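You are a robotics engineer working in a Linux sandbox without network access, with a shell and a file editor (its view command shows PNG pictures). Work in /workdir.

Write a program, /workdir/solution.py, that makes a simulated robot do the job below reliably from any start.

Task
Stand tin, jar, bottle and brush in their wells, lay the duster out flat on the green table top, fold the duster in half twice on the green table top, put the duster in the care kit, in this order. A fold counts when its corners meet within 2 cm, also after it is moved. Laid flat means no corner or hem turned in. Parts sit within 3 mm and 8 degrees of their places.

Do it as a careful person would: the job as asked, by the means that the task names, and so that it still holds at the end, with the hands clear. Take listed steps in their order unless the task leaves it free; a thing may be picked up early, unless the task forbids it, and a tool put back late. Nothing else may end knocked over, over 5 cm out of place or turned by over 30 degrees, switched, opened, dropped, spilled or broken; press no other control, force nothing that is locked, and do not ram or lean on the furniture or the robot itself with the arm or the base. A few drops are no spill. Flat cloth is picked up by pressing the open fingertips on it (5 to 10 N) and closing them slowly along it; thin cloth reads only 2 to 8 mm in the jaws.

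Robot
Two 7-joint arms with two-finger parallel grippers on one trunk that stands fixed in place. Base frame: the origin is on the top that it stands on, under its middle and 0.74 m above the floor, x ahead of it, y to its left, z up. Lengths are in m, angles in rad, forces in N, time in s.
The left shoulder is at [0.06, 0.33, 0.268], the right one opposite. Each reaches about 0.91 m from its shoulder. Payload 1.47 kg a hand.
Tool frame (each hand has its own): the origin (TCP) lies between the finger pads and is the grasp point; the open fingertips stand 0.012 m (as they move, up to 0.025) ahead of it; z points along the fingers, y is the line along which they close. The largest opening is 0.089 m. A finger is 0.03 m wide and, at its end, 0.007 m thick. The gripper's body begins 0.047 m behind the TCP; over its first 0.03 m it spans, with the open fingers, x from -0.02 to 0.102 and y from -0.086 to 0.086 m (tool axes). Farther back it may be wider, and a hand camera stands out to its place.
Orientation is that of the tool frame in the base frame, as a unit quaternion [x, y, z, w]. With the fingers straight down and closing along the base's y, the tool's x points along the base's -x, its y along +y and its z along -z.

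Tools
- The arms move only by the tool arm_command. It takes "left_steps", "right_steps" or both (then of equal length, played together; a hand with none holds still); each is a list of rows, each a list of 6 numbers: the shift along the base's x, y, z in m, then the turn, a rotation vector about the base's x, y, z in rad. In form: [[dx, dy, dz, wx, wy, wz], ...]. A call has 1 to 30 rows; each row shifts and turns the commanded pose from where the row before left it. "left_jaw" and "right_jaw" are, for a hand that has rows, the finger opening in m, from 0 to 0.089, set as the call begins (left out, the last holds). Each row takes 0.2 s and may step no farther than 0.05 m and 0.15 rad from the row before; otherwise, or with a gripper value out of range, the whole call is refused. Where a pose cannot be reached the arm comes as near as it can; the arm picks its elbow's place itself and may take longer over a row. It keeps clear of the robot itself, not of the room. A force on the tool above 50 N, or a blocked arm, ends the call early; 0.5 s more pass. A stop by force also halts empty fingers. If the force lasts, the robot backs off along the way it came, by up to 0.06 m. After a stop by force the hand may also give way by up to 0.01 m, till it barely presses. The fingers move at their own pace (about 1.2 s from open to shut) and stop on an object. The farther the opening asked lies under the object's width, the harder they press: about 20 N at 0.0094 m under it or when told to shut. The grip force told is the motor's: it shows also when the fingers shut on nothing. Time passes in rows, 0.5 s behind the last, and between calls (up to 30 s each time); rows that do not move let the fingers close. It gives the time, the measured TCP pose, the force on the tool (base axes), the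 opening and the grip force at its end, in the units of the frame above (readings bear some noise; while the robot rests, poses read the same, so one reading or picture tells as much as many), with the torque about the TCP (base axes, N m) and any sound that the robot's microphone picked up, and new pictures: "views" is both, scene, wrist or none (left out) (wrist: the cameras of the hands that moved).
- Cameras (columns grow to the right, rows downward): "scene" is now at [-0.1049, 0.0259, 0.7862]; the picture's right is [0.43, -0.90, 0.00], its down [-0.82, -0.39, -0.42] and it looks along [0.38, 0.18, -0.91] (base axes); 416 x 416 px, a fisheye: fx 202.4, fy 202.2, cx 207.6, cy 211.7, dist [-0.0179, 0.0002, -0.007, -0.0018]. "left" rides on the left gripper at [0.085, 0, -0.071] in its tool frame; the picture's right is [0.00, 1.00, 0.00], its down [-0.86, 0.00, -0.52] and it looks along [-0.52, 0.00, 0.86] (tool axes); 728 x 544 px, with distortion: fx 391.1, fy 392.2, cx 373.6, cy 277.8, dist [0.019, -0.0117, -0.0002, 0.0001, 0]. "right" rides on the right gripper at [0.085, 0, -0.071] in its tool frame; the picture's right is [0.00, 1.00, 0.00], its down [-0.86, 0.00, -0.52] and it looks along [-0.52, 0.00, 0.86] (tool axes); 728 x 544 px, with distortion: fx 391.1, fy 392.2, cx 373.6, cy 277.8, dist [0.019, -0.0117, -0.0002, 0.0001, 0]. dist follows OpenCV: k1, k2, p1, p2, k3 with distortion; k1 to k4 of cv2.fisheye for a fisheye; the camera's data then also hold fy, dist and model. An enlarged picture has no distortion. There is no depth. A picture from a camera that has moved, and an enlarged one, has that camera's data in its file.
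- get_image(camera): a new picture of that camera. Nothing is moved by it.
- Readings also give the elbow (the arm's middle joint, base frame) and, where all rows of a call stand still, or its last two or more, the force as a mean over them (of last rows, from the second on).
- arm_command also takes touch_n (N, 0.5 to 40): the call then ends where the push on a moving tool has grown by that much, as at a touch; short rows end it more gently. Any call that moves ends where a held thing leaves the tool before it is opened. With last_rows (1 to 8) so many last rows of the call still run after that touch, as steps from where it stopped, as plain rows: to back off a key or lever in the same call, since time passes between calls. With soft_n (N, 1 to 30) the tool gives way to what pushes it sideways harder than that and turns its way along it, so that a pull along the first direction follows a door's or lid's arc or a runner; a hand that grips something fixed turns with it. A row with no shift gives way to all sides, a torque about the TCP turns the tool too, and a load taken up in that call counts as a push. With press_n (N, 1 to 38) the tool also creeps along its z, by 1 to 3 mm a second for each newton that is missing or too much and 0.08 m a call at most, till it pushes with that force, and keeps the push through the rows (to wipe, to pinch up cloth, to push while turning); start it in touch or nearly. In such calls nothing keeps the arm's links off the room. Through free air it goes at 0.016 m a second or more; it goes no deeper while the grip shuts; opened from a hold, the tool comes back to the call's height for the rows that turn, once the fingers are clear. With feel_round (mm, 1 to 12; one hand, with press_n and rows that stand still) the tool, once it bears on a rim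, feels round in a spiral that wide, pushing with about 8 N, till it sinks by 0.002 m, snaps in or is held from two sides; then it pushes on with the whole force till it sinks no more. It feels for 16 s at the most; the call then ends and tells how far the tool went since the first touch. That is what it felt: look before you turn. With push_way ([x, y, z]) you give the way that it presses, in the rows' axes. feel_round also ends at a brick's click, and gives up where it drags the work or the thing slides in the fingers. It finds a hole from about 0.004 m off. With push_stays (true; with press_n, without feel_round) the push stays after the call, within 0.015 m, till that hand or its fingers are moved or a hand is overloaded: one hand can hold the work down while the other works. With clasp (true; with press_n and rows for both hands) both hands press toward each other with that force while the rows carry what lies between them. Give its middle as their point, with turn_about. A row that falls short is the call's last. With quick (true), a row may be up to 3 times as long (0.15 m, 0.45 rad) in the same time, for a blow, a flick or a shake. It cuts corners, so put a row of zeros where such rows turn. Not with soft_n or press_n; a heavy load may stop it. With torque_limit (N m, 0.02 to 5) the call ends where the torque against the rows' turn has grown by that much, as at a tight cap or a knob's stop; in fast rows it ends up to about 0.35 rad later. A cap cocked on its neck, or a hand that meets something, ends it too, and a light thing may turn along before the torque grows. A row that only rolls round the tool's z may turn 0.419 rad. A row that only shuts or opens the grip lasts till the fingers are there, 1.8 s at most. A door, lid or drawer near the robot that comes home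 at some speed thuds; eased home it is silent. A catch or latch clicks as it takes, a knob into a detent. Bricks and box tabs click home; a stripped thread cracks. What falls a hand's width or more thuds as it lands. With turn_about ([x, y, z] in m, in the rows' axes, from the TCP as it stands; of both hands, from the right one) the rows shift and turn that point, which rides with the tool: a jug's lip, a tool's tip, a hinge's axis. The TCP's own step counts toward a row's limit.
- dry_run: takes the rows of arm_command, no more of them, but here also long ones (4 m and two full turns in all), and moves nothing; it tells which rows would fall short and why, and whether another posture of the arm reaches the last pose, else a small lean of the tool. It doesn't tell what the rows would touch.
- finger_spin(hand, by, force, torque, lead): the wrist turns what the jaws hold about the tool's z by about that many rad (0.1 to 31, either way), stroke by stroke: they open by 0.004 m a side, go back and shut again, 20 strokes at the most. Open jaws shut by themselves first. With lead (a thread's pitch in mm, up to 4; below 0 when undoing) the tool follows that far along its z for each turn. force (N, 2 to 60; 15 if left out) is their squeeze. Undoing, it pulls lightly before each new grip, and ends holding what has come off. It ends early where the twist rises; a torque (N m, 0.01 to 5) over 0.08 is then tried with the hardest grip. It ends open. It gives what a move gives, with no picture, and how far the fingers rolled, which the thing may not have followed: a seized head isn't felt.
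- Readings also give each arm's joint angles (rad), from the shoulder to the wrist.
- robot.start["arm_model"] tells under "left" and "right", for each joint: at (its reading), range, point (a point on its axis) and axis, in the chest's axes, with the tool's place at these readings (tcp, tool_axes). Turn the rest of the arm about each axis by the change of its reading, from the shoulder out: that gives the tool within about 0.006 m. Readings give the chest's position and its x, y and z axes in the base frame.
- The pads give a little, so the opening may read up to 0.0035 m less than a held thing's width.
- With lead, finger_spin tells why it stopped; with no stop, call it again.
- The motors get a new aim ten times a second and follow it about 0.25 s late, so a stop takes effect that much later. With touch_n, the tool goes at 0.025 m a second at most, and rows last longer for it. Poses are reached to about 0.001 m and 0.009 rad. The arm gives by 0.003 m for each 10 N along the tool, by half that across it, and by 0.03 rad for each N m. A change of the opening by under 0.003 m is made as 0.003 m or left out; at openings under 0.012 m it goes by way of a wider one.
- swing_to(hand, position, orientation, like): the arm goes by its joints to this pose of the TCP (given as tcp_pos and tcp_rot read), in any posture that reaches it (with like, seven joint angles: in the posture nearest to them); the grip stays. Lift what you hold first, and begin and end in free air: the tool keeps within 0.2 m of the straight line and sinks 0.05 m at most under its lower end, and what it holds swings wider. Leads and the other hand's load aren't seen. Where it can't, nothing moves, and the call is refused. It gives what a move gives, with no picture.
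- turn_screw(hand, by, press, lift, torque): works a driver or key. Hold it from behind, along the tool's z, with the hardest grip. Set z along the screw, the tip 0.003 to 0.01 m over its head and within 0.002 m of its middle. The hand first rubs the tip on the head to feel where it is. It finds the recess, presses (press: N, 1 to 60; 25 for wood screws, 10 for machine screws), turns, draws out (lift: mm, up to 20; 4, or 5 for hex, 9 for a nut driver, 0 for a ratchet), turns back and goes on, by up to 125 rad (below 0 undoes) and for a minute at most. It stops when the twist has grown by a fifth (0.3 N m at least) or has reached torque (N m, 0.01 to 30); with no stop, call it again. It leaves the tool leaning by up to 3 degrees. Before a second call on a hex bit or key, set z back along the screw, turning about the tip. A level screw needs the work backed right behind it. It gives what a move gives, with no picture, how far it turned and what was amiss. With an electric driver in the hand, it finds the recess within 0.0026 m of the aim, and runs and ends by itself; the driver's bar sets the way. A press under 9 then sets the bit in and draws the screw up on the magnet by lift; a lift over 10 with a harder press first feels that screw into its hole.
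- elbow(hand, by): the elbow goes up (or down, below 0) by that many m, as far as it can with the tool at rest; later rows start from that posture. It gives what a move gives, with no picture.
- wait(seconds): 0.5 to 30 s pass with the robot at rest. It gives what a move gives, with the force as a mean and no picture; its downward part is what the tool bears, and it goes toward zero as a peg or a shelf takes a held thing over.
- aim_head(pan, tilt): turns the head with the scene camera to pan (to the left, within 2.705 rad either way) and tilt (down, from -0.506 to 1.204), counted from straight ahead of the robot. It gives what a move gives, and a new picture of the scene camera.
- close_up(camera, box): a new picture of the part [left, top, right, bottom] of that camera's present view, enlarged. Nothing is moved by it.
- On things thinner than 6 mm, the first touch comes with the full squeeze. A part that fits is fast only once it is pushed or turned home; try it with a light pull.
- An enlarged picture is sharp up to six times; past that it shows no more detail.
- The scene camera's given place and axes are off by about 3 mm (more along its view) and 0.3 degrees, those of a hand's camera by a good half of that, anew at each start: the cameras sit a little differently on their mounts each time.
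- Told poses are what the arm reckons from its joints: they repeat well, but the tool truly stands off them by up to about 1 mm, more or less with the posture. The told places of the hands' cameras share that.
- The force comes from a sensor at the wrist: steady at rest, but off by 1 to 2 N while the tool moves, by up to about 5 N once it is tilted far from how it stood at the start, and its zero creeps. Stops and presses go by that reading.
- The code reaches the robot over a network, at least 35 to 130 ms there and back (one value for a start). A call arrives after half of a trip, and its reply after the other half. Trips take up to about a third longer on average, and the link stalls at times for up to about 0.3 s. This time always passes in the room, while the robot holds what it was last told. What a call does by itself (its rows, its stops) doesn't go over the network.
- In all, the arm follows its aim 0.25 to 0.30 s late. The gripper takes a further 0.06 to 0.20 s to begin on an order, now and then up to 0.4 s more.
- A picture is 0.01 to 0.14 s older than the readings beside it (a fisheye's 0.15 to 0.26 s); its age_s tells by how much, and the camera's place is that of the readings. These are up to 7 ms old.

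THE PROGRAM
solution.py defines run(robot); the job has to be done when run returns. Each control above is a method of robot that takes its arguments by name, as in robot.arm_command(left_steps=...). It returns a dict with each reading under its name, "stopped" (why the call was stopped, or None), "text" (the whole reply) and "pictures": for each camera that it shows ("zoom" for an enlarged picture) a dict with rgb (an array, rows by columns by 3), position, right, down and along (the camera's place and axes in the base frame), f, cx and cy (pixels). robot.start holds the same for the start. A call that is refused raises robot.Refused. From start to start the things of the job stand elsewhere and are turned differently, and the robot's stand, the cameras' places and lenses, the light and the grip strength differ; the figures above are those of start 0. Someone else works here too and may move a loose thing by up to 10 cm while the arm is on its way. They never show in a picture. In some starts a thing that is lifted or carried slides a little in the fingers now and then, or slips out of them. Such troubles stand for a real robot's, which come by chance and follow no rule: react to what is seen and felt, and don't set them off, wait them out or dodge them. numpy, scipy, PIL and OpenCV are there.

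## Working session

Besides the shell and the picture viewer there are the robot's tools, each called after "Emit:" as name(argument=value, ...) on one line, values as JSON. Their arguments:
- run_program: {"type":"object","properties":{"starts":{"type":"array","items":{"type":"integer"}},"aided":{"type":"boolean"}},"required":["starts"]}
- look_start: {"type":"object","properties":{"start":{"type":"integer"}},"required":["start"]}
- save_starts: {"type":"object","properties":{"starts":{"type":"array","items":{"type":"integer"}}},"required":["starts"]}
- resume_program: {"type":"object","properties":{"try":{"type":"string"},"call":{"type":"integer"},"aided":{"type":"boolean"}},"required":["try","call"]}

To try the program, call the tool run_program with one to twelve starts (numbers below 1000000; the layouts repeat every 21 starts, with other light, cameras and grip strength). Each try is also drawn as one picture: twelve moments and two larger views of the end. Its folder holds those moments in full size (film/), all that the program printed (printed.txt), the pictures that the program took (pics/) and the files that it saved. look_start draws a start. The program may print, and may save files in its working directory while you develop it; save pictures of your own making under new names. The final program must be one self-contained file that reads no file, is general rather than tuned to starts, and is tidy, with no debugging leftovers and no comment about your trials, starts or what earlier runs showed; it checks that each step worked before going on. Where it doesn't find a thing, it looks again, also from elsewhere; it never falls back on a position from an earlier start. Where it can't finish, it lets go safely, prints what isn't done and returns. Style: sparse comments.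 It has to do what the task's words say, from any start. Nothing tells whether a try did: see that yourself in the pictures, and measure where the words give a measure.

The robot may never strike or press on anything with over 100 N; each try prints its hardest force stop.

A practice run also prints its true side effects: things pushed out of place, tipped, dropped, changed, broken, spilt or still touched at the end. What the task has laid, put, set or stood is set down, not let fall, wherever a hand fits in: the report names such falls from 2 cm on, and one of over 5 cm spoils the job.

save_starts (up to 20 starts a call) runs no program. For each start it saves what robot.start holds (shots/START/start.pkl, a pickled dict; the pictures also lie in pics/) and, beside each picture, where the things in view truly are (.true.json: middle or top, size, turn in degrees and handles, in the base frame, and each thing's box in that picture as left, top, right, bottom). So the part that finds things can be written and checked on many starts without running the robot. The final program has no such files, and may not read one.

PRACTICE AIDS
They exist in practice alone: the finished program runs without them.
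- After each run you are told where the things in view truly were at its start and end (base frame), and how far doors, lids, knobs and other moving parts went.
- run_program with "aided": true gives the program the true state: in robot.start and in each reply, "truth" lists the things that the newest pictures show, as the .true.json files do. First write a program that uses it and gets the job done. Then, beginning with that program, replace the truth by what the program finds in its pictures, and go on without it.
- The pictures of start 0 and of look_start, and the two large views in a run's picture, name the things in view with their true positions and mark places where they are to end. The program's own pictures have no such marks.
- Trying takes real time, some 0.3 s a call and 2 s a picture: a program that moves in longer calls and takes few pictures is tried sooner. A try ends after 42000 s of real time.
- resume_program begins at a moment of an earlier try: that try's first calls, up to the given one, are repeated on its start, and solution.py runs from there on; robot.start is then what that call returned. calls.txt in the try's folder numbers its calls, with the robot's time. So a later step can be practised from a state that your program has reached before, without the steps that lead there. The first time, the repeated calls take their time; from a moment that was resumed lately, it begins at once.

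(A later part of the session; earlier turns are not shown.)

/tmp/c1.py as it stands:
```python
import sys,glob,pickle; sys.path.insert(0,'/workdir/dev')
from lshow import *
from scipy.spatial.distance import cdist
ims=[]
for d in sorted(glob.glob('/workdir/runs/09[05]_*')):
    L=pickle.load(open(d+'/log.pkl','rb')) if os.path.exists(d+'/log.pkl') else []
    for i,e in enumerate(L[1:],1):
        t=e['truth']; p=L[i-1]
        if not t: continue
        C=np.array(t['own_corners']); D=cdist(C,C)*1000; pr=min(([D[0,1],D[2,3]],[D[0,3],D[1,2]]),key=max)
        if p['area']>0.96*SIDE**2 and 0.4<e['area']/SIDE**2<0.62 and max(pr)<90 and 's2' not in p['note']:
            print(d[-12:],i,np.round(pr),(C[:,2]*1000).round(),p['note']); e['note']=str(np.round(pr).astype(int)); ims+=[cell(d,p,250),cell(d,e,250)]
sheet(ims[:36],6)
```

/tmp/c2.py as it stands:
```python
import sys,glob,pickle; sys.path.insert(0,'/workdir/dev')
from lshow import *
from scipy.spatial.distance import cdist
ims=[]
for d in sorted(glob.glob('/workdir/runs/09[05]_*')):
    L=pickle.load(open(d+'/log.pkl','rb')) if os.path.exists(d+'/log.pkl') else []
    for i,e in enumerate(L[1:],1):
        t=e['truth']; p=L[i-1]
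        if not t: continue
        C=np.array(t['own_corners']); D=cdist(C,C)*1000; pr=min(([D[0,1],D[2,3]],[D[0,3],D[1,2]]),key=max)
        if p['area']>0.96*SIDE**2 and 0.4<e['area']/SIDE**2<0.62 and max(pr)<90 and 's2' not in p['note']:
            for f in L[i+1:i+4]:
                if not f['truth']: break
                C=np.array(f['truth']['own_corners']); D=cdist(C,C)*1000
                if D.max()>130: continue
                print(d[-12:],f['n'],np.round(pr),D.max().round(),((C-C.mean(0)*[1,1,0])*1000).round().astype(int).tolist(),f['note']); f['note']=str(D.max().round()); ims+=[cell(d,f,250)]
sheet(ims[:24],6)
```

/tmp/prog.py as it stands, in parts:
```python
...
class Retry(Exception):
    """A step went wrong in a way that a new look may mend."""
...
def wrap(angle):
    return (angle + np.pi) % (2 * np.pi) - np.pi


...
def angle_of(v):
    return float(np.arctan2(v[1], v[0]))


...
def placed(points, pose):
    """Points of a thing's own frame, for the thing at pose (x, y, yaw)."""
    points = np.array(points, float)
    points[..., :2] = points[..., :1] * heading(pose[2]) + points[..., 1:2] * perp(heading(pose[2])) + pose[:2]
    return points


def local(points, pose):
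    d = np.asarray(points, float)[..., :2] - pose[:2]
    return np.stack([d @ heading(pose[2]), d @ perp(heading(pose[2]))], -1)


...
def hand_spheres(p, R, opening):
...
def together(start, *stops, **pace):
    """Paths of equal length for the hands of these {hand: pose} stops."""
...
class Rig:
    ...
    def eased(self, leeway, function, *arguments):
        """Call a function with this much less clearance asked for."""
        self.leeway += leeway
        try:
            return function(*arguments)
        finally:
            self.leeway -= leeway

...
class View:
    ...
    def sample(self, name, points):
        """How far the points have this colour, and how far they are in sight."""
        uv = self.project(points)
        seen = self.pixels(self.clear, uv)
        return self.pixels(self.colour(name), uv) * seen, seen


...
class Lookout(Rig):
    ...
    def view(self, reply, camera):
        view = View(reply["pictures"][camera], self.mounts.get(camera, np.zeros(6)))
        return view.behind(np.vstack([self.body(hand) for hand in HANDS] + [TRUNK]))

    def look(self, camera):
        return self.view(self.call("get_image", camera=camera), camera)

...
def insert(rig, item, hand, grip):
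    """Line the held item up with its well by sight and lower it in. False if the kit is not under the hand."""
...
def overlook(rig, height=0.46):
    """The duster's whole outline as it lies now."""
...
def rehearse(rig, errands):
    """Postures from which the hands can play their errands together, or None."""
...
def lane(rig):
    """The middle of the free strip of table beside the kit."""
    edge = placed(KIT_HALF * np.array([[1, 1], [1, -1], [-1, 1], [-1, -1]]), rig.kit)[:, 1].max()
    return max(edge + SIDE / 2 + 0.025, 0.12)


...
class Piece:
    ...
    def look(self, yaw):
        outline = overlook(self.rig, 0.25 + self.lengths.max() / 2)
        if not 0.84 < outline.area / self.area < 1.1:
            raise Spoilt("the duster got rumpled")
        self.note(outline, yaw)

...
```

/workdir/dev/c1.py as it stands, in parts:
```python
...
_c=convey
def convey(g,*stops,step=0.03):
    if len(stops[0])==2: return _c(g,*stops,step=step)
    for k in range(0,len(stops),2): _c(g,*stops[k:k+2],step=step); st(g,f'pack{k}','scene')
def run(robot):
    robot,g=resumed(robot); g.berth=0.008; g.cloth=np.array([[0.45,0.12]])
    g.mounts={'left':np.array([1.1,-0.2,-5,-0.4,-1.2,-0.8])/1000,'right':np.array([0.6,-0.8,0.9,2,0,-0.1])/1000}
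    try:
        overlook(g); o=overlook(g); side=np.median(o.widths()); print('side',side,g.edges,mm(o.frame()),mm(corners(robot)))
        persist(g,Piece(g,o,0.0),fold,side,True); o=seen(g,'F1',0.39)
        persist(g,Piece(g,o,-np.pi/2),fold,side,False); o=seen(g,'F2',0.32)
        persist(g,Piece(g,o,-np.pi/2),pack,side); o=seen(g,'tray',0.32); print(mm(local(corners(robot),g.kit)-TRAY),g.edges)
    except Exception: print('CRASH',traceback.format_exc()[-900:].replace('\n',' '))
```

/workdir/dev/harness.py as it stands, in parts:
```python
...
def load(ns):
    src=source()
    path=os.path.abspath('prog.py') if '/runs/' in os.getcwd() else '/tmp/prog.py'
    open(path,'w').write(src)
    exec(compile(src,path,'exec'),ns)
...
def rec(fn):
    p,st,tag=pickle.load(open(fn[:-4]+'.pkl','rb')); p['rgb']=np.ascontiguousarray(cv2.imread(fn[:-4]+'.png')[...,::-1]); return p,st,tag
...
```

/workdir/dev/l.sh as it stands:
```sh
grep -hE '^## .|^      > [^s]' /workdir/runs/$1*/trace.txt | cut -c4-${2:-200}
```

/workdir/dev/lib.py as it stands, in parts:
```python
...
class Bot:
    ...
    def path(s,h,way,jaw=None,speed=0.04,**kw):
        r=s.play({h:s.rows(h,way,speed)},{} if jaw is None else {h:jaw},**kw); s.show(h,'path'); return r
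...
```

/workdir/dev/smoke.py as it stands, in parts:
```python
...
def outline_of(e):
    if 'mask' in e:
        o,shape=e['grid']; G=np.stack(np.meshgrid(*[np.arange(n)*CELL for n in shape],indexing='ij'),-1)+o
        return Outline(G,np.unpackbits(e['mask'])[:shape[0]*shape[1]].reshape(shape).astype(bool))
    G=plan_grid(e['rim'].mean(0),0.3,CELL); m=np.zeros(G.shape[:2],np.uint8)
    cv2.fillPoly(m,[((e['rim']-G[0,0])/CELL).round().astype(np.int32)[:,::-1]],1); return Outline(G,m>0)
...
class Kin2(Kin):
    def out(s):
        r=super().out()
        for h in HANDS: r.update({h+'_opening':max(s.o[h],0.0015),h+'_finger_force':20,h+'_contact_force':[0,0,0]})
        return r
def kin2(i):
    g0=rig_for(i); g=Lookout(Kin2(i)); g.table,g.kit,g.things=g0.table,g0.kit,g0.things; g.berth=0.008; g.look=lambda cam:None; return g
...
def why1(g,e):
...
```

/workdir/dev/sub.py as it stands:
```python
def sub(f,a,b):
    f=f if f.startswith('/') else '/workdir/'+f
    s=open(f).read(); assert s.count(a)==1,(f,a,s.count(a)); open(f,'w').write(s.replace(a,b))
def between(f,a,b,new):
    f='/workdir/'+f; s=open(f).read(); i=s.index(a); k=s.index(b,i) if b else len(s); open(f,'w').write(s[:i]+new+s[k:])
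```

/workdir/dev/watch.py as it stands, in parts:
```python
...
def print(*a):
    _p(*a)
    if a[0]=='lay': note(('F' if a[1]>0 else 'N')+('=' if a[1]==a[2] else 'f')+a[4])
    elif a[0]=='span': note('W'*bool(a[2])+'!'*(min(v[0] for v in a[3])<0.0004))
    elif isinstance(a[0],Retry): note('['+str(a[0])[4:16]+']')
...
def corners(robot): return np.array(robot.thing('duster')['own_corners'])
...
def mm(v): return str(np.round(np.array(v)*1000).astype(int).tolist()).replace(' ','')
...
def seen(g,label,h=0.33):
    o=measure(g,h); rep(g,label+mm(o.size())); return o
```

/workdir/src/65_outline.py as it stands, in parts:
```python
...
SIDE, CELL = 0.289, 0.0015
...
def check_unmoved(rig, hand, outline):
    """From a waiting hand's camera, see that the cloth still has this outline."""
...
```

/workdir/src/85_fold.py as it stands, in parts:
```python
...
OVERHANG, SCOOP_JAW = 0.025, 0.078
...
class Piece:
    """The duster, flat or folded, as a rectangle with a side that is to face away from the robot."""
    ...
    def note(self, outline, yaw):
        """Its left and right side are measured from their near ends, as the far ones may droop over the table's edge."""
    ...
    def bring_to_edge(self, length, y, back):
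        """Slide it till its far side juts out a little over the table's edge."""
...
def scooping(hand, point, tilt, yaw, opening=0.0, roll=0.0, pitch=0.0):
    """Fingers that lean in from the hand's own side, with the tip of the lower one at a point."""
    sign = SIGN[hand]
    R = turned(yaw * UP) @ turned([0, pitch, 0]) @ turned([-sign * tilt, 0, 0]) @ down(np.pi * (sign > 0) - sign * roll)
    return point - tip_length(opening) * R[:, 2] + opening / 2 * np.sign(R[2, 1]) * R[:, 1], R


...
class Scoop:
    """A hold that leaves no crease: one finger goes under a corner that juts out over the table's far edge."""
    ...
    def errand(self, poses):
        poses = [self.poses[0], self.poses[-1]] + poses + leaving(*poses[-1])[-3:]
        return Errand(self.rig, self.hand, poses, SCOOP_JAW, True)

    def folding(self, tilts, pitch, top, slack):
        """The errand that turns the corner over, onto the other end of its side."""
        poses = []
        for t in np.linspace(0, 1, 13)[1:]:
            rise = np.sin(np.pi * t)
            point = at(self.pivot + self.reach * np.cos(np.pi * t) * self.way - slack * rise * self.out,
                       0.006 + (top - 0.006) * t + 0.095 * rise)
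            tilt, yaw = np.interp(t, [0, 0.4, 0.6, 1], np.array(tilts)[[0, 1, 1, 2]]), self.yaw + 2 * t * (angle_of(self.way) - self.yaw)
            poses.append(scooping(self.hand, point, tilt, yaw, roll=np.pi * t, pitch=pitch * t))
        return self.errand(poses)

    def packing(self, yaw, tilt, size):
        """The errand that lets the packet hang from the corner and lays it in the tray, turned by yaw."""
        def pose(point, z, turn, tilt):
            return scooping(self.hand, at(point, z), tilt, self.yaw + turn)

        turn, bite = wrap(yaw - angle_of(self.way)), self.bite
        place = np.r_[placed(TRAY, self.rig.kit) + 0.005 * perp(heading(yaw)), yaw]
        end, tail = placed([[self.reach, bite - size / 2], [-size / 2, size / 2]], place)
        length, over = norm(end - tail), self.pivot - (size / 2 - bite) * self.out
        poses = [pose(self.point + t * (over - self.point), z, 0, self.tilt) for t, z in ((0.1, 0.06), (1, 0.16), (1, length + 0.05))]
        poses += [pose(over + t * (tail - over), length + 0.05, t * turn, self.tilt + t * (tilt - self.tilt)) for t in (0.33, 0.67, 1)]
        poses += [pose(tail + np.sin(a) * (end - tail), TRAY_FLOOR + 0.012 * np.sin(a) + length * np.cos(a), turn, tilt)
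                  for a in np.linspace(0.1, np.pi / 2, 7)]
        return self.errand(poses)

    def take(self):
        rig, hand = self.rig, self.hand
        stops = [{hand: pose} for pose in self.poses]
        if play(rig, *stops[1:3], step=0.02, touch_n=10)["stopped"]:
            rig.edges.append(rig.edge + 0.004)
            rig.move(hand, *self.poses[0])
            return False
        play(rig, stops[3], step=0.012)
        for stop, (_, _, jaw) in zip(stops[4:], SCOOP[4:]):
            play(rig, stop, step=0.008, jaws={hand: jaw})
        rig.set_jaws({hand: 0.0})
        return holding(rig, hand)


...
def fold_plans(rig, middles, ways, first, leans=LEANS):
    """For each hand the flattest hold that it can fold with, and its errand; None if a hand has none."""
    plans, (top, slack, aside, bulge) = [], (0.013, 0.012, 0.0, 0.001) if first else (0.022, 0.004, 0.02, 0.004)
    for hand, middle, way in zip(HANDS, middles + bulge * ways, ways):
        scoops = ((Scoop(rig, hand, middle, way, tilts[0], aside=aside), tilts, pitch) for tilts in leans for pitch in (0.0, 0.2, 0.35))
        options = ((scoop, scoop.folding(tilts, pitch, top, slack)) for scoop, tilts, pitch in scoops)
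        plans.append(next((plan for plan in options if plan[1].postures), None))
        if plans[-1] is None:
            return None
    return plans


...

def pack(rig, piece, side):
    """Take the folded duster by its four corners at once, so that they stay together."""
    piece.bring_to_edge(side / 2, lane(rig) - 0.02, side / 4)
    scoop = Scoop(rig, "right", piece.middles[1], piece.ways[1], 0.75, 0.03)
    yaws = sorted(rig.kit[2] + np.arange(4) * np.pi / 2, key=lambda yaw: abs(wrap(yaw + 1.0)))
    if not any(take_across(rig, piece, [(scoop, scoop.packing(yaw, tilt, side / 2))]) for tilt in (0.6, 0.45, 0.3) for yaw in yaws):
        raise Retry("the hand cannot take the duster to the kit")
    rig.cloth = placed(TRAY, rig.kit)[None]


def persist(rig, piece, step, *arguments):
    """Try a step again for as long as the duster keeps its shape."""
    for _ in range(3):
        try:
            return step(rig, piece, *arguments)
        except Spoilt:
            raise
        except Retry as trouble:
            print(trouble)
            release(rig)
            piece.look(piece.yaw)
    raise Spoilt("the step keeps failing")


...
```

View /workdir/viz/m.png

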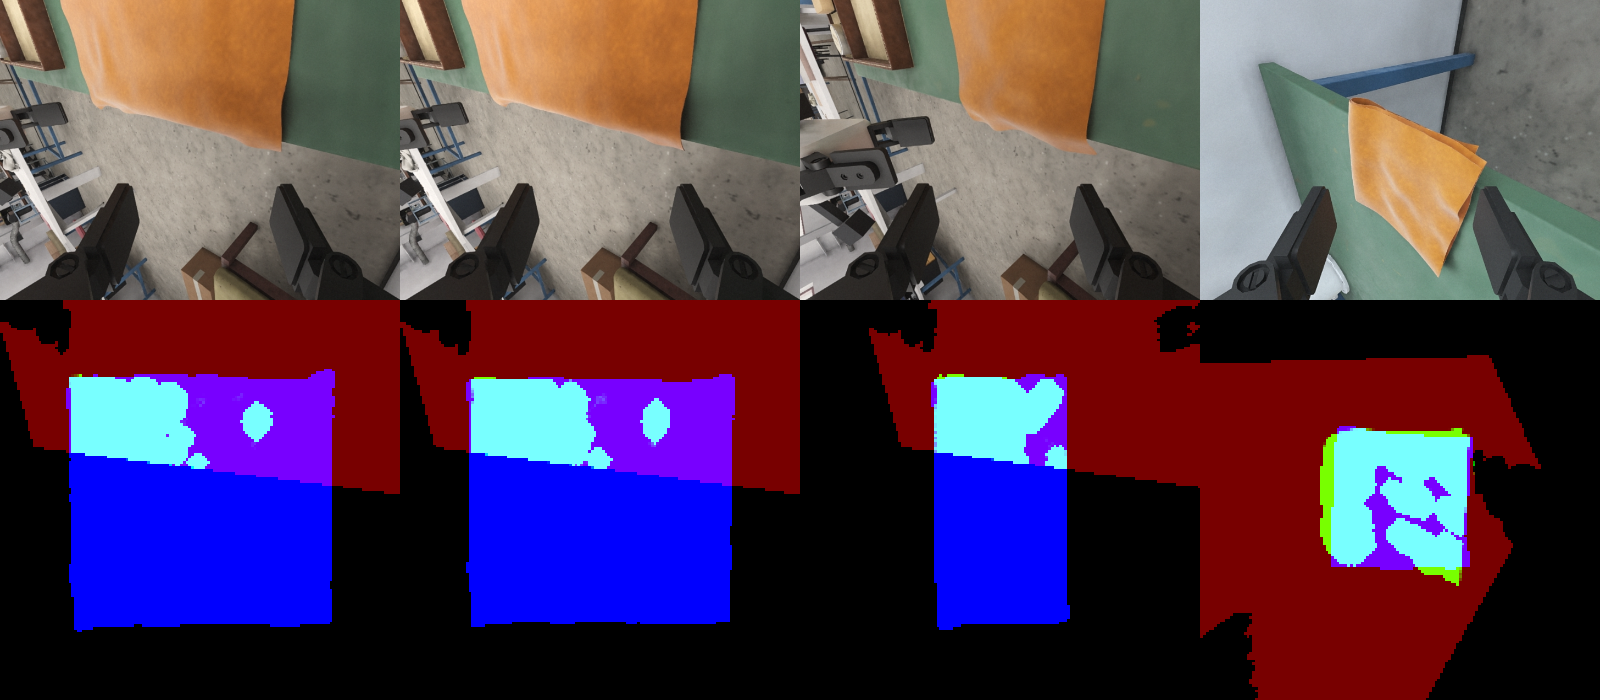

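```bash
cd /workdir && python - <<'EOF'
import sys; sys.path.insert(0,'dev')
from sub import *
between('src/65_outline.py','def check_unmoved',None,'''def check_unmoved(rig, hand, outline):
    """From a waiting hand's camera, see that no bare table shows inside the outline."""
    covered = outline.points[outline.depth[outline.mask] > 0.007]
    if (rig.look(hand).sample("table", at(covered, 0.0))[0] > 0.5).sum() * CELL ** 2 > 0.0003:
        raise Retry("the duster has moved")


''')
EOF
cat > /tmp/k10.py <<'EOF'
exec(open('/workdir/dev/smoke.py').read().split("if __name__")[0])
for run,pics in (('117',None),('116',('033_left','079_left','132_right','140_right'))):
    d=f'/workdir/runs/{run}_start130'; L=pickle.load(open(d+'/log.pkl','rb'))
    pics=pics or [os.path.basename(f)[:-4] for f in sorted(glob.glob(d+'/rec/*left.png')) if int(os.path.basename(f)[:3]) not in [e['n'] for e in L]]
    for pic in pics:
        e=[e for e in L if e['n']<int(pic[:3])][-1]; o=outline_of(e); g=kin2(4); g.kit=e['kit']
        p,st,_=harness.rec(f'{d}/rec/{pic}.png'); g.state.update(st); v=g.view({'pictures':{pic[4:]:p}},pic[4:])
        c=o.points[o.depth[o.mask]>0.007]
        print(pic,[round((v.sample('table',at(c+s,0.0))[0]>0.5).sum()*CELL**2*1e4,1) for s in ([0,0],[0,0.015],[0,-0.015],[0.02,0],[-0.03,0])])
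EOF
python /tmp/k10.py; cp dev/c1.py solution.py
```

```text
037_left [np.float64(0.0), np.float64(8.5), np.float64(4.4), np.float64(0.0), np.float64(0.0)]
063_left [np.float64(0.0), np.float64(7.8), np.float64(5.6), np.float64(0.0), np.float64(0.0)]
074_left [np.float64(0.0), np.float64(7.6), np.float64(6.4), np.float64(0.0), np.float64(0.0)]
033_left [np.float64(0.0), np.float64(7.8), np.float64(6.8), np.float64(0.0), np.float64(0.0)]
079_left [np.float64(0.0), np.float64(8.3), np.float64(3.2), np.float64(0.0), np.float64(0.0)]
132_right [np.float64(0.1), np.float64(0.0), np.float64(12.4), np.float64(0.0), np.float64(9.0)]
140_right [np.float64(0.1), np.float64(0.0), np.float64(12.4), np.float64(0.0), np.float64(8.3)]
```

Emit:
resume_program(try="095_start130", call=311, aided=true)

```text
start 130: the program ran to its end; ended at 878 s after 164 calls; force stops 0; side effects: none; picture: runs/118_start130/film.png
truly, at the start (base frame, m): care kit middle [0.46, -0.238, 0.015], turned 89.0 degrees; horsehair brush middle [0.238, -0.107, 0.018], turned 162.0 degrees; balm tin middle [0.263, -0.349, 0.014], turned -115.0 degrees; wax jar middle [0.166, -0.18, 0.021], turned 34.0 degrees; lotion bottle middle [0.327, 0.007, 0.042], turned 154.0 degrees; duster middle [0.32, 0.21, 0.016], its own corners [[0.358, 0.094, 0.001], [0.325, 0.194, 0.001], [0.223, 0.299, 0.001], [0.392, 0.233, 0.001]], 25% lying open; green table top top [0.25, 0.012, 0.0], turned 0.0 degrees; care kit top [0.461, -0.188, 0.005], turned 89.0 degrees
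truly, at the end (base frame, m): care kit middle [0.46, -0.238, 0.015], turned 89.0 degrees; horsehair brush middle [0.458, -0.337, 0.03], turned 179.0 degrees; balm tin middle [0.521, -0.325, 0.026], turned -111.0 degrees; wax jar middle [0.395, -0.314, 0.033], turned -22.0 degrees; lotion bottle middle [0.392, -0.36, 0.054], turned 9.0 degrees; duster middle [0.479, -0.207, 0.018], its own corners [[0.542, -0.27, 0.017], [0.527, -0.251, 0.016], [0.533, -0.249, 0.011], [0.54, -0.26, 0.017]], 17% lying open; green table top top [0.25, 0.012, 0.0], turned 0.0 degrees; care kit top [0.461, -0.188, 0.005], turned 89.0 degrees
```

```bash
cd /workdir && sh dev/l.sh 118 300
```

```text
look n=2 area 1.002 sides [284 282 286 288] 0.96 (array([-0.,  4.,  0.,  4.]), array([284., 289.]), array([289., 293.]))
look n=4 area 1.004 sides [284 284 285 289] 0.96 (array([ 0.,  4., -1.,  3.]), array([285., 289.]), array([287., 294.]))
side 0.28799999999899994 [np.float64(0.5985), np.float64(0.598)] [[271,269],[253,-20],[542,-39],[555,249]] [[542,-39,8],[555,246,1],[264,264,4],[257,-22,1]]
look n=18 area 0.950 sides [279 278 275 287] 0.95 (array([ 3., -1.,  4., -9.]), array([284., 269.]), array([292., 281.]))
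look n=28 area 0.929 sides [271 280 269 287] 0.93 (array([ 0., -1.,  4., -5.]), array([284., 266.]), array([292., 270.]))
took right tilt 0.8 edge 0.5995 True n 42 [[621,-16,24],[614,264,-12],[330,260,5],[337,-23,1]] tips [[617,246,58],[619,4,4]] [779,15]
took left tilt 0.7 edge 0.5995 True n 48 [[621,-16,24],[618,252,22],[330,260,5],[337,-23,1]] tips [[619,236,4],[619,4,4]] [15,15]
down n 51 [[340,-12,34],[339,252,33],[326,259,6],[339,-23,1]] tips [[338,237,13],[341,7,13]] [15,15]
   > left hand out of reach, approached as far as the arm can: row 1
   > left hand out of reach, approached as far as the arm can: row 1
   > left hand out of reach, approached as far as the arm can: row 1
   > left hand out of reach, approached as far as the arm can: row 1
   > left hand out of reach, approached as far as the arm can: row 1
off n 65 [[335,-23,1],[334,263,8],[325,259,4],[339,-23,1]] tips [[336,262,99],[338,-19,100]] [217,217]
look n=70 area 0.513 sides [143 280 141 296] 0.51 
F1[151,301] 03:4/4[-4,0,0] 12:10/11[9,4,4] top 0.017
look n=86 area 0.474 sides [270 142 268 139] 0.49 
took right tilt 0.8 edge 0.5995 True n 97 [[626,30,31],[340,26,5],[340,20,3],[624,38,22]] tips [[617,171,62],[619,55,5]] [779,19]
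took left tilt 0.8 edge 0.5995 True n 103 [[626,30,31],[340,27,5],[340,20,3],[624,38,22]] tips [[619,140,5],[620,55,6]] [19,19]
down n 109 [[346,28,47],[339,27,6],[340,20,3],[342,38,39]] tips [[350,139,22],[349,53,22]] [19,19]
off n 111 [[319,20,10],[339,27,5],[340,20,2],[324,25,13]] tips [[348,165,109],[347,28,108]] [220,220]
look n=120 area 0.268 sides [145 137 148 146] 0.25 
F2[151,157] 21/22 [[-12,-3,10],[9,4,5],[10,-3,2],[-7,2,13]] top 0.02
look n=130 area 0.276 sides [147 155 133 150] 0.28 
took right tilt 0.75 edge 0.5995 True n 141 [[626,26,38],[618,44,19],[624,47,16],[623,31,35]] tips [[369,240,306],[619,56,5]] [889,30]
pack0 n 143 [[558,63,191],[551,80,171],[557,83,168],[555,67,188]] tips [[369,240,306],[553,93,160]] [889,27]
pack2 n 145 [[504,-3,262],[496,14,241],[502,16,238],[500,1,258]] tips [[369,240,306],[499,26,228]] [889,27]
pack4 n 147 [[393,-135,264],[386,-120,242],[392,-118,239],[389,-131,260]] tips [[369,240,306],[389,-110,228]] [889,27]
pack6 n 149 [[439,-175,213],[432,-160,190],[438,-158,187],[436,-171,209]] tips [[369,240,306],[435,-149,177]] [889,27]
pack8 n 151 [[493,-221,169],[486,-206,147],[492,-205,144],[490,-217,165]] tips [[369,240,306],[489,-196,133]] [889,27]
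pack10 n 153 [[524,-248,96],[517,-233,74],[523,-231,70],[520,-244,92]] tips [[369,240,306],[520,-223,60]] [889,27]
pack12 n 155 [[528,-251,55],[522,-236,33],[528,-235,30],[525,-247,51]] tips [[369,240,306],[524,-227,18]] [889,30]
down n 156 [[528,-251,55],[522,-236,33],[528,-235,30],[525,-247,51]] tips [[369,240,306],[524,-227,18]] [889,30]
off n 158 [[542,-270,17],[527,-251,16],[533,-249,11],[540,-260,17]] tips [[369,240,306],[524,-251,103]] [889,220]
look n=162 area 0.162 sides [145 138  59 116] 0.17 
look n=164 area 0.162 sides [144 136  60 116] 0.17 
tray[134,149] 24/24 [[7,-13,17],[-8,7,16],[-2,9,11],[5,-3,17]] top 0.044
[[-80,-83],[-61,-67],[-59,-73],[-70,-81]] [np.float64(0.5985), np.float64(0.598), np.float64(0.6), np.float64(0.5995), np.float64(0.5995), np.float64(0.6005), np.float64(0.6005), np.float64(0.601)]
```

```bash
cd /workdir && cat dev/zs.py; cat > dev/zz.py <<'EOF'
"""zz.py cols half px run:n[:x,y,z] ... : scene crops round the cloth / wrist pictures"""
import sys,glob; sys.path.insert(0,'/workdir/dev')
import harness,cv2,numpy as np
harness.load(globals())
cols,half,px=map(int,sys.argv[1:4]); T=[]
for a in sys.argv[4:]:
    run,ns=a.split(':')[:2]
    for n in ns.split(','):
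        f=glob.glob(f'/workdir/runs/{run}*/rec/{int(n):03d}_*.png')[0]; p,st,_=harness.rec(f); im=p['rgb'][...,::-1]
        if 'scene' in f:
            v=View(p); o=((im[...,2]>1.3*im[...,1])&(im[...,1]>1.5*im[...,0])&(im[...,2]>120)); l,c=ndimage.label(o); o=l==1+np.bincount(l.ravel())[1:].argmax(); y,x=np.argwhere(o).mean(0).astype(int)
            im=im[max(0,y-half):y+half,max(0,x-half):x+half]
        else: im=im[:,92:636]
        im=cv2.resize(im,(px,px),interpolation=cv2.INTER_CUBIC); cv2.putText(im,f'{run}:{n}',(2,14),0,0.5,(255,255,255),1); T.append(im)
T+=[T[0]*0]*(-len(T)%cols); cv2.imwrite('/workdir/viz/m.png',np.vstack([np.hstack(T[i:i+cols]) for i in range(0,len(T),cols)]))
EOF
python dev/zz.py 5 42 320 116:94,96 118:109,111,120,141,143,145,147,149,151,153,155,158,164; sh dev/l.sh 113 200 | tail -12
```

```text
"""zs.py cols px run: logged looks, then the zooms"""
import sys,glob; sys.path.insert(0,'/workdir/dev')
from lshow import *
px=int(sys.argv[2]); ims=[]
for r in sys.argv[3:]:
  for d in glob.glob('/workdir/runs/'+r+'*'):
    L=[(e['n'],cell(d,e,px)) for e in pickle.load(open(d+'/log.pkl','rb'))] if os.path.exists(d+'/log.pkl') else []
    L+=[(int(f.split('/')[-1][:3]),cv2.resize(cv2.imread(f),(px,px),interpolation=cv2.INTER_AREA)) for f in glob.glob(d+'/rec/*zoom.png')]
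    ims+=[im for n,im in sorted(L,key=lambda e:e[0])]
sheet(ims,int(sys.argv[1]))
shut n 64 [[335,30,8],[620,48,27],[619,52,21],[342,50,1]] tips [[611,166,62],[616,67,7]] [779,19]
under n 66 [[335,30,8],[620,48,27],[619,52,21],[342,50,1]] tips [[611,130,-18],[616,67,7]] [779,19]
risen n 68 [[335,30,8],[620,48,27],[619,52,21],[342,50,1]] tips [[611,125,18],[616,67,7]] [779,19]
shut n 72 [[335,30,8],[620,48,27],[619,52,21],[342,50,1]] tips [[616,156,5],[616,67,7]] [19,19]
fold7 n 75 [[335,30,8],[577,43,91],[577,50,87],[342,50,1]] tips [[575,154,76],[576,66,76]] [19,19]
fold10 n 78 [[334,30,8],[478,39,118],[478,47,117],[342,50,1]] tips [[476,150,107],[478,65,107]] [19,19]
fold13 n 83 [[334,30,8],[379,38,96],[377,47,94],[342,50,1]] tips [[377,149,82],[380,62,82]] [19,19]
fold16 n 86 [[332,31,9],[340,40,40],[335,46,34],[337,51,1]] tips [[336,150,18],[340,58,18]] [19,23]
open n 89 [[332,30,9],[337,40,32],[337,47,32],[337,51,1]] tips [[336,148,18],[340,62,19]] [179,179]
off n 92 [[323,43,8],[322,45,9],[326,50,11],[330,63,1]] tips [[336,197,98],[339,12,97]] [179,179]
look n=107 area 0.259 sides [144 142 148 137] 0.25 
F2[150,157] 21/22 [[-2,-7,8],[-3,-5,9],[1,0,11],[5,13,1]] top 0.041
```

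View /workdir/viz/m.png

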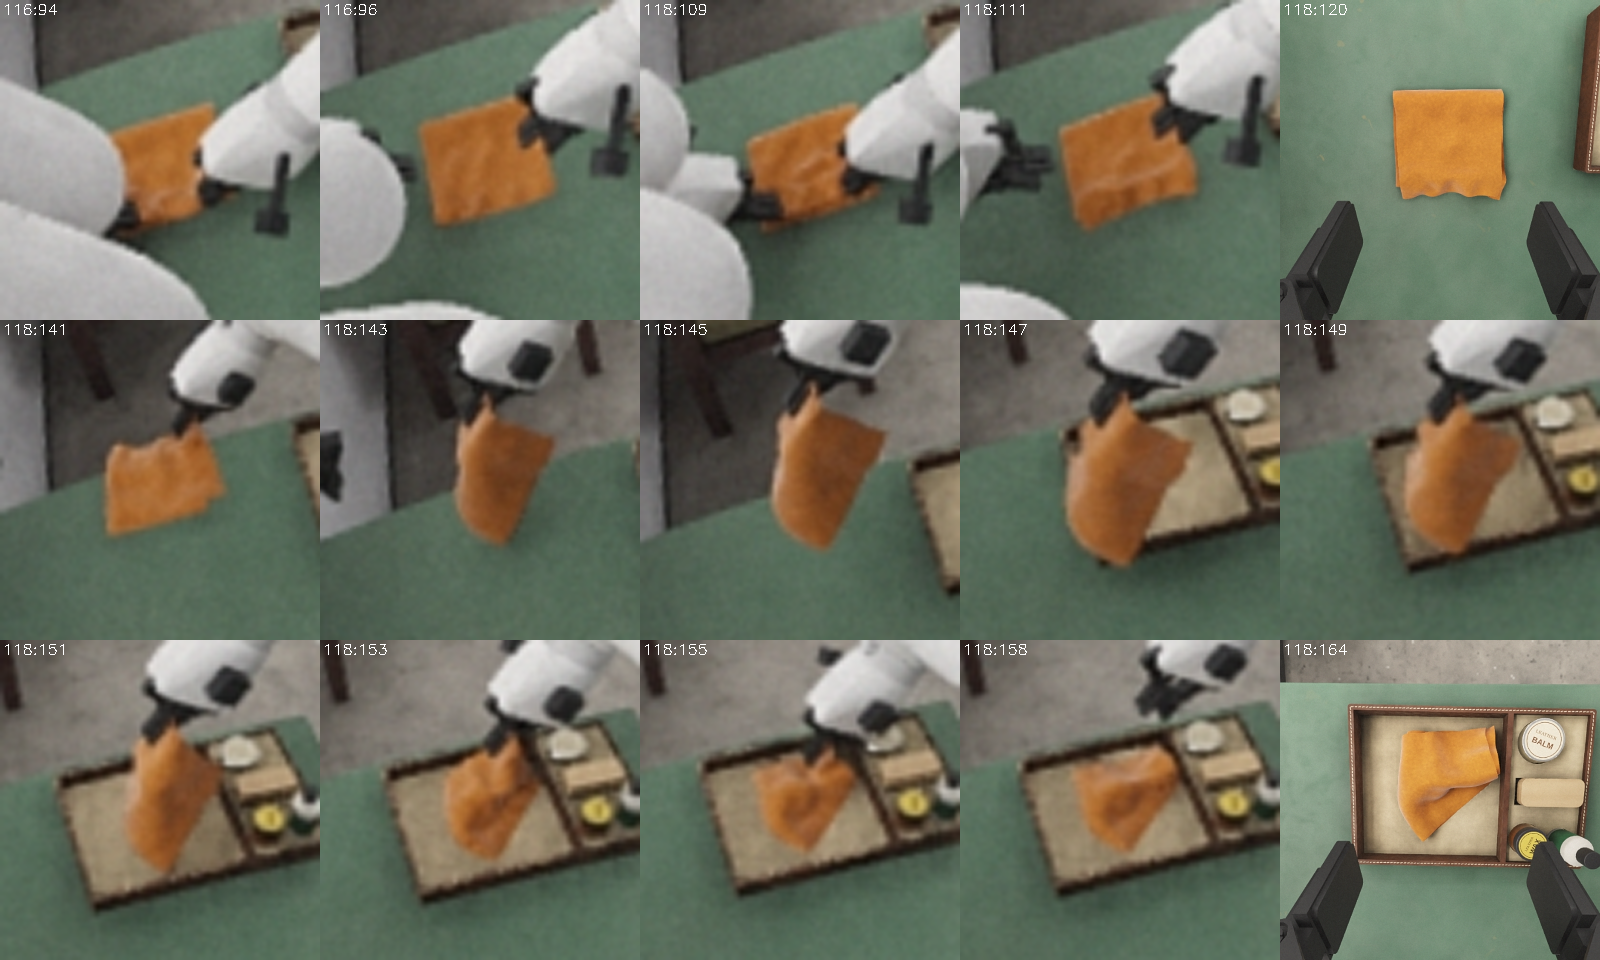

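```bash
cd /workdir && python - <<'EOF'
import sys; sys.path.insert(0,'dev')
from sub import *
f='src/85_fold.py'
between(f,'    def folding(self','    def take(self)','''    def folding(self, tilts, pitch, top, slack):
        """The errand that turns the corner over, onto the other end of its side. It comes in low, to leave no slack on top."""
        poses = []
        for t in np.linspace(0, 1, 13)[1:]:
            rise = np.sin(np.pi * t)
            point = at(self.pivot + self.reach * np.cos(np.pi * t) * self.way - slack * rise * self.out,
                       0.006 + (top - 0.006) * t + 0.09 * rise ** (1 if t < 0.5 else 2.5))
            tilt = np.interp(t, [0, 0.4, 0.55, 0.8], np.array(tilts)[[0, 1, 1, 2]])
            yaw = self.yaw + 2 * t * (angle_of(self.way) - self.yaw)
            poses.append(scooping(self.hand, point, tilt, yaw, roll=np.pi * t, pitch=pitch * t))
        return self.errand(poses)

    def packing(self, here, there, way, tilt):
        """The errand that lets the packet hang from its far side and draws it into the tray, away from the robot or toward it."""
        def pose(place, x, z, roll, tilt):
            return scooping(self.hand, at(placed([x, y], place), z), tilt, self.yaw + place[2] - here[2], roll=roll)

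        x, y = local(self.point, here)
        length, top = x + SIDE / 4, TRAY_FLOOR + 0.012
        poses = [pose(here, x - t * length, z, roll, self.tilt) for t, z, roll in ((0.1, 0.04, 0.3), (0.4, 0.12, 1.1), (0.5, 0.25, 1.57))]
        poses += [pose(here + t * (there - here), x - length / 2 + t * (length / 2 - x - way * (SIDE / 4 + 0.008)), 0.25, 1.57, tilt)
                  for t in (0.33, 0.67, 1.0)]
        poses += [pose(there, way * (x - t * (length + 0.008)), top + rise * length, np.pi / 2 - way * turn, tilt)
                  for t, rise, turn in ((1, 0.95, 0.0), (0.75, 0.7, 0.2), (0.5, 0.45, 0.5), (0.3, 0.22, 0.95), (0.12, 0.05, 1.4), (0, 0, 1.57))]
        return self.errand(poses)

''')
between(f,'def pack(','def persist(','''def pack(rig, piece, side):
    """Carry the folded duster by the side where its layers end, so that they stay together."""
    piece.bring_to_edge(side / 2, lane(rig) - 0.02, side / 4)
    here, there = np.r_[piece.middles.mean(0), piece.yaw], np.r_[placed(TRAY, rig.kit), wrap(4 * rig.kit[2]) / 4]
    scoops = [Scoop(rig, hand, middle, way, 0.8, aside=0.02) for hand, middle, way in zip(HANDS, piece.middles, piece.ways)]
    for leeway, tilt, way in itertools.product((0.0, 0.005), (0.7, 0.6, 0.5, 0.4), (1, -1)):
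        if rig.eased(leeway, take_across, rig, piece, [(scoop, scoop.packing(here, there, way, tilt)) for scoop in scoops]):
            rig.cloth = there[None, :2]
            return
    raise Retry("the hands cannot take the duster to the kit")


''')
sub(f,'(0.022, 0.004, 0.02, 0.004)','(0.015, 0.004, 0.02, 0.004)')
EOF
cat > dev/k4.py <<'EOF'
exec(open('/workdir/dev/smoke.py').read().split("if __name__")[0])
import sys
side=0.2875
for i in map(int,sys.argv[1:]):
    t=time.time(); g=kin2(i); g.edges=[0.549 if i in (1,8,17,19) else 0.599]; out=[]
    for first in (True,False):
        middles = np.array([[g.edge + OVERHANG - side / 2, sign * side / (2 if first else 4)] for sign in (1, -1)])
        lanes = lane(g) + (np.array([0.0, 0.008, -0.008, 0.016, 0.03]) if first else np.array([-0.02, 0.0, -0.04]))
        y = next((y for y in lanes if all(fold_plans(g, middles + [0, y + miss], np.eye(2)[[0, 0]], first) for miss in (-0.006, 0.006))), None)
        if y is None: out.append('NONE'); continue
        P=fold_plans(g, middles + [0, y], np.eye(2)[[0, 0]], first)
        ok=rehearse(g,[e for _,e in P]) is not None
        out.append(f'y{y-lane(g):+.3f} {[s.tilt for s,_ in P]} {ok}')
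    y=lane(g)-0.02; here=np.array([g.edge+OVERHANG-side/4,y,0]); there=np.r_[placed(TRAY,g.kit),wrap(4*g.kit[2])/4]
    S=[Scoop(g,h,here[:2]+[0,SIGN[h]*side/4],np.array([1.,0]),0.8,aside=0.02) for h in HANDS]; r=[]
    for tilt in (0.7,0.6,0.5):
        for way in (1,-1):
            E=[s.packing(here,there,way,tilt) for s in S]; r.append(''.join('+' if e.postures else '-' for e in E)+('*' if rehearse(g,E) else ' '))
    print(i,round(lane(g),3),' | '.join(out),'|',' '.join(r),round(time.time()-t),flush=True)
EOF
(python dev/k4.py 0 1 2 3 4 5 6 7 8 9 10 > /tmp/a.txt 2>&1 &) ; python dev/k4.py 11 12 13 14 15 16 17 18 19 20 > /tmp/b.txt 2>&1; sleep 30; cat /tmp/a.txt /tmp/b.txt
```

```text
0 0.12 y+0.000 [0.7, 0.8] True | y-0.020 [0.8, 0.8] True | --  --  --  --  -+  +-  12
1 0.132 y+0.000 [0.8, 0.65] True | y-0.020 [0.8, 0.8] True | --  --  --  --  -+  +-  24
2 0.12 y+0.000 [0.7, 0.65] True | y-0.020 [0.8, 0.8] True | --  --  --  --  ++* +-  28
3 0.12 y+0.000 [0.7, 0.8] True | y-0.020 [0.8, 0.8] True | --  --  --  --  -+  +-  14
4 0.12 y+0.000 [0.7, 0.7] True | y-0.020 [0.8, 0.8] True | --  --  --  --  ++* +-  16
5 0.18 y+0.000 [0.65, 0.7] True | y-0.020 [0.8, 0.8] True | --  --  --  --  ++* +-  22
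6 0.12 y+0.000 [0.7, 0.7] True | y-0.020 [0.8, 0.8] True | --  --  --  --  ++* +-  20
7 0.121 y+0.000 [0.7, 0.8] True | y-0.020 [0.8, 0.8] True | --  --  --  --  -+  ++* 14
8 0.18 y+0.000 [0.65, 0.65] True | y-0.020 [0.8, 0.8] True | --  --  --  --  ++* +-  26
9 0.12 y+0.000 [0.7, 0.8] True | y-0.020 [0.8, 0.8] True | --  --  --  --  ++* +-  13
10 0.12 y+0.000 [0.7, 0.8] True | y-0.020 [0.8, 0.8] True | --  --  --  --  -+  ++* 14
11 0.12 y+0.000 [0.7, 0.8] True | y-0.020 [0.8, 0.8] True | --  --  --  --  ++* +-  12
12 0.157 y+0.000 [0.55, 0.65] True | y-0.020 [0.8, 0.8] True | --  --  --  --  ++* +-  21
13 0.12 y+0.000 [0.7, 0.8] True | y-0.020 [0.8, 0.8] True | --  --  --  --  -+  +-  13
14 0.12 y+0.000 [0.7, 0.65] True | y-0.020 [0.8, 0.8] True | --  --  --  --  ++* +-  26
15 0.12 y+0.000 [0.8, 0.65] True | y-0.020 [0.8, 0.8] True | --  --  --  --  ++* +-  20
16 0.14 y+0.000 [0.55, 0.7] True | y-0.020 [0.8, 0.8] True | --  --  --  --  ++* +-  19
17 0.12 y+0.000 [0.8, 0.65] True | y-0.020 [0.8, 0.8] True | --  --  --  --  ++* +-  24
18 0.134 y+0.000 [0.65, 0.65] True | y-0.020 [0.8, 0.8] True | --  --  --  --  ++* +-  24
19 0.217 y+0.000 [0.55, 0.55] True | y-0.020 [0.8, 0.8] True | --  --  --  --  ++* +-  26
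20 0.12 y+0.000 [0.7, 0.8] True | y-0.020 [0.8, 0.8] True | --  --  --  --  ++* +-  11
```

```bash
cd /workdir && cat > /tmp/k11.py <<'EOF'
exec(open('/workdir/dev/smoke.py').read().split("if __name__")[0])
side=0.2875
for i in (0,4,7,19):
    g=kin2(i); g.edges=[0.549 if i in (1,8,17,19) else 0.599]
    y=lane(g)-0.02; here=np.array([g.edge+OVERHANG-side/4,y,0]); there=np.r_[placed(TRAY,g.kit),wrap(4*g.kit[2])/4]
    S=[Scoop(g,h,here[:2]+[0,SIGN[h]*side/4],np.array([1.,0]),0.8,aside=0.02) for h in HANDS]
    for tilt in (0.7,0.6,0.5):
        for way in (1,-1):
            E=[s.packing(here,there,way,tilt) for s in S]; print(i,tilt,way,' || '.join(why1(g,e) for e in E),len(E[0].poses))
for w in (0.0,0.01,0.022):
  for tilt in (0.8,0.7,0.6,0.5):
    s=hand_spheres(*scooping('right',np.zeros(3),tilt,0),w); low=s[:,2]-0.9*s[:,3]; k=np.argsort(low)[:0]; out=-s[:,1]+s[:,3]
    print(w,tilt,[round(low[out>d].min(),3) for d in (0.0,0.02,0.035,0.05,0.07)])
EOF
python /tmp/k11.py
```

```text
0 0.7 1 0.8:ground@14 1.0:ground@14 0.5:ground@14 || -0.0:things@13 -0.3:things@13 0.3:things@13 18
0 0.7 -1 0.8:ground@14 1.0:ground@14 0.5:ground@14 || -0.0:slack@126 -0.3:things@13 0.3:slack@126 18
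0 0.6 1 0.8:ground@14 1.0:ground@14 0.5:ground@14 || -0.0:ground@14 -0.3:ground@14 0.3:ground@14 18
0 0.6 -1 0.8:ground@14 1.0:ground@14 0.5:ground@14 || -0.0:slack@126 -0.3:things@13 0.3:slack@126 18
0 0.5 1 0.8:slack@176 1.0:slack@176 0.5:slack@176 || -0.0:ok -0.3:ok 0.3:ok 18
0 0.5 -1 0.8:ok 1.0:ok 0.5:ok || -0.0:slack@126 -0.3:slack@136 0.3:slack@126 18
4 0.7 1 0.8:ground@14 1.0:ground@14 0.5:ground@14 || -0.0:things@13 -0.3:things@13 0.3:things@13 18
4 0.7 -1 0.8:ground@14 1.0:ground@14 0.5:ground@14 || -0.0:slack@126 -0.3:things@13 0.3:slack@126 18
4 0.6 1 0.8:ground@14 1.0:ground@14 0.5:ground@14 || -0.0:ground@14 -0.3:ground@14 0.3:ground@14 18
4 0.6 -1 0.8:ground@14 1.0:ground@14 0.5:ground@14 || -0.0:slack@126 -0.3:things@13 0.3:slack@126 18
4 0.5 1 0.8:ok 1.0:ok 0.5:ok || -0.0:ok -0.3:unreach@7 0.3:ok 18
4 0.5 -1 0.8:ok 1.0:ok 0.5:ok || -0.0:slack@126 -0.3:slack@136 0.3:slack@126 18
7 0.7 1 0.8:things@13 1.0:things@13 0.5:things@13 || -0.0:ground@14 -0.3:ground@14 0.3:ground@14 18
7 0.7 -1 0.8:things@11 1.0:things@11 0.5:things@11 || -0.0:slack@126 -0.3:slack@136 0.3:slack@126 18
7 0.6 1 0.8:things@13 1.0:things@13 0.5:things@13 || -0.0:ground@14 -0.3:ground@14 0.3:ground@14 18
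7 0.6 -1 0.8:things@11 1.0:things@11 0.5:things@11 || -0.0:slack@126 -0.3:slack@136 0.3:slack@126 18
7 0.5 1 0.8:things@13 1.0:things@13 0.5:things@13 || -0.0:ok -0.3:ok 0.3:ok 18
7 0.5 -1 0.8:ok 1.0:ok 0.5:ok || -0.0:slack@126 -0.3:slack@126 0.3:slack@126 18
19 0.7 1 0.8:ground@14 1.0:ground@14 0.5:ground@14 || -0.0:things@13 -0.3:self@10 0.3:things@13 18
19 0.7 -1 0.8:ground@14 1.0:ground@14 0.5:ground@14 || -0.0:slack@126 -0.3:self@12 0.3:slack@126 18
19 0.6 1 0.8:ground@14 1.0:utrunk@7 0.5:ground@14 || -0.0:ground@14 -0.3:ground@14 0.3:ground@14 18
19 0.6 -1 0.8:ground@14 1.0:ground@14 0.5:ground@14 || -0.0:slack@126 -0.3:self@12 0.3:slack@136 18
19 0.5 1 0.8:trunk@10 1.0:ok 0.5:trunk@9 || -0.0:ok -0.3:ok 0.3:ok 18
19 0.5 -1 0.8:ok 1.0:ok 0.5:ok || -0.0:slack@136 -0.3:slack@126 0.3:things@13 18
0.0 0.8 [np.float64(-0.003), np.float64(0.002), np.float64(0.006), np.float64(0.006), np.float64(0.014)]
0.0 0.7 [np.float64(-0.002), np.float64(0.004), np.float64(0.009), np.float64(0.015), np.float64(0.02)]
0.0 0.6 [np.float64(-0.002), np.float64(0.006), np.float64(0.013), np.float64(0.019), np.float64(0.026)]
0.0 0.5 [np.float64(-0.002), np.float64(0.007), np.float64(0.016), np.float64(0.024), np.float64(0.044)]
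0.01 0.8 [np.float64(-0.007), np.float64(-0.002), np.float64(0.002), np.float64(0.002), np.float64(0.01)]
0.01 0.7 [np.float64(-0.006), np.float64(0.001), np.float64(0.006), np.float64(0.006), np.float64(0.016)]
0.01 0.6 [np.float64(-0.005), np.float64(0.003), np.float64(0.009), np.float64(0.009), np.float64(0.022)]
0.01 0.5 [np.float64(-0.004), np.float64(0.005), np.float64(0.013), np.float64(0.021), np.float64(0.028)]
0.022 0.8 [np.float64(-0.011), np.float64(-0.006), np.float64(-0.003), np.float64(-0.003), np.float64(0.001)]
0.022 0.7 [np.float64(-0.01), np.float64(-0.003), np.float64(0.002), np.float64(0.002), np.float64(0.007)]
0.022 0.6 [np.float64(-0.009), np.float64(-0.001), np.float64(0.006), np.float64(0.006), np.float64(0.019)]
0.022 0.5 [np.float64(-0.007), np.float64(0.002), np.float64(0.01), np.float64(0.01), np.float64(0.025)]
```

```bash
cd /workdir && python - <<'EOF'
import sys; sys.path.insert(0,'dev')
from sub import *
f='src/85_fold.py'
sub(f,'def packing(self, here, there, way, tilt):','def packing(self, here, there, way, tilt, top):')
sub(f,'''        x, y = local(self.point, here)
        length, top = x + SIDE / 4, TRAY_FLOOR + 0.012
''','''        x, y = local(self.point, here)
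        length = x + SIDE / 4
''')
sub(f,'(0.3, 0.22, 0.95), (0.12, 0.05, 1.4), (0, 0, 1.57))]','(0.3, 0.22, 0.9), (0.12, 0.05, 1.25), (0, 0, 1.35))]')
sub(f,'''    for leeway, tilt, way in itertools.product((0.0, 0.005), (0.7, 0.6, 0.5, 0.4), (1, -1)):
        if rig.eased(leeway, take_across, rig, piece, [(scoop, scoop.packing(here, there, way, tilt)) for scoop in scoops]):
''','''    for leeway, (tilt, top), way in itertools.product((0.0, 0.005), ((0.58, 0.024), (0.5, 0.02), (0.4, 0.02)), (1, -1)):
        if rig.eased(leeway, take_across, rig, piece, [(scoop, scoop.packing(here, there, way, tilt, top)) for scoop in scoops]):
''')
sub('dev/k4.py','for tilt in (0.7,0.6,0.5):','for tilt in ((0.58, 0.024), (0.5, 0.02), (0.4, 0.02)):')
sub('dev/k4.py','way,tilt)','way,*tilt)')
sub('dev/k4.py','for first in (True,False):','for first in ():')
s=open('dev/c1.py').read()
s=s.replace("    if len(stops[0])==2: return _c(g,*stops,step=step)\n    for k in range(0,len(stops),2): _c(g,*stops[k:k+2],step=step); st(g,f'pack{k}','scene')","    for k in range(0,len(stops),3): _c(g,*stops[k:k+3],step=step); st(g,f'c{k}','right' if k else 'scene')")
a=s.index('        overlook(g); o=overlook')
s=s[:a]+'''        side=0.288; g.cloth=np.array([[0.48,0.1]]); g.edges=[0.5995]*2; o=overlook(g,0.395); P=Piece(g,o,0.0); P.lengths=np.array([[0.294],[0.290]]); P.area=0.5*side**2; P.note(o,0.0)
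        persist(g,P,fold,side,False); o=seen(g,'F2',0.32)
        persist(g,Piece(g,o,-np.pi/2),pack,side); o=seen(g,'tray',0.32); print(mm(local(corners(robot),g.kit)-TRAY))
    except Exception: print('CRASH',traceback.format_exc()[-900:].replace('\\n',' '))
'''
open('dev/c2.py','w').write(s)
EOF
cp dev/c2.py solution.py; (python dev/k4.py 0 1 2 3 4 5 6 7 8 9 10 > /tmp/a.txt 2>&1 &) ; python dev/k4.py 11 12 13 14 15 16 17 18 19 20 > /tmp/b.txt 2>&1; sleep 10; cat /tmp/a.txt /tmp/b.txt; sed -n '84,88p' runs/118_start130/calls.txt | cut -c1-150; wc -l runs/118_start130/calls.txt; head -3 runs/118_start130/calls.txt | cut -c1-200
```

```text
0 0.12  | ++* +-  ++* +-  ++* ++* 6
1 0.132  | -+  +-  -+  +-  -+  ++* 5
2 0.12  | ++* +-  ++* +-  ++* ++* 6
3 0.12  | ++* +-  ++* +-  ++* ++* 5
4 0.12  | ++* +-  ++* +-  ++* ++* 6
5 0.18  | ++* +-  ++* +-  ++* ++* 6
6 0.12  | ++* +-  ++* +-  ++* ++* 6
7 0.121  | -+  ++* -+  ++* ++* ++* 6
8 0.18  | ++* +-  ++* +-  ++* ++* 7
9 0.12  | ++* +-  ++* +-  ++* ++* 6
10 0.12  | --  ++* -+  ++* -+  -+  7
11 0.12  | ++* +-  ++* +-  ++* ++* 6
12 0.157  | ++* +-  ++* +-  ++* ++* 6
13 0.12  | ++* +-  ++* +-  ++* ++* 6
14 0.12  | ++* +-  ++* +-  ++* ++* 6
15 0.12  | ++* +-  ++* +-  ++* ++* 6
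16 0.14  | ++* +-  ++* +-  ++* ++* 6
17 0.12  | ++* +-  ++* +-  -+  ++* 6
18 0.134  | ++* +-  ++* +-  ++* ++* 5
19 0.217  | ++* +-  ++* +-  ++* ++* 6
20 0.12  | ++* +-  ++* +-  ++* ++* 5
84 134.8 s arm_command
85 134.9 s get_image
86 136.4 s arm_command
87 139.4 s arm_command
88 139.6 s get_image
475 runs/118_start130/calls.txt
1 3.5 s swing_to
2 4.5 s arm_command
3 10.1 s arm_command
```

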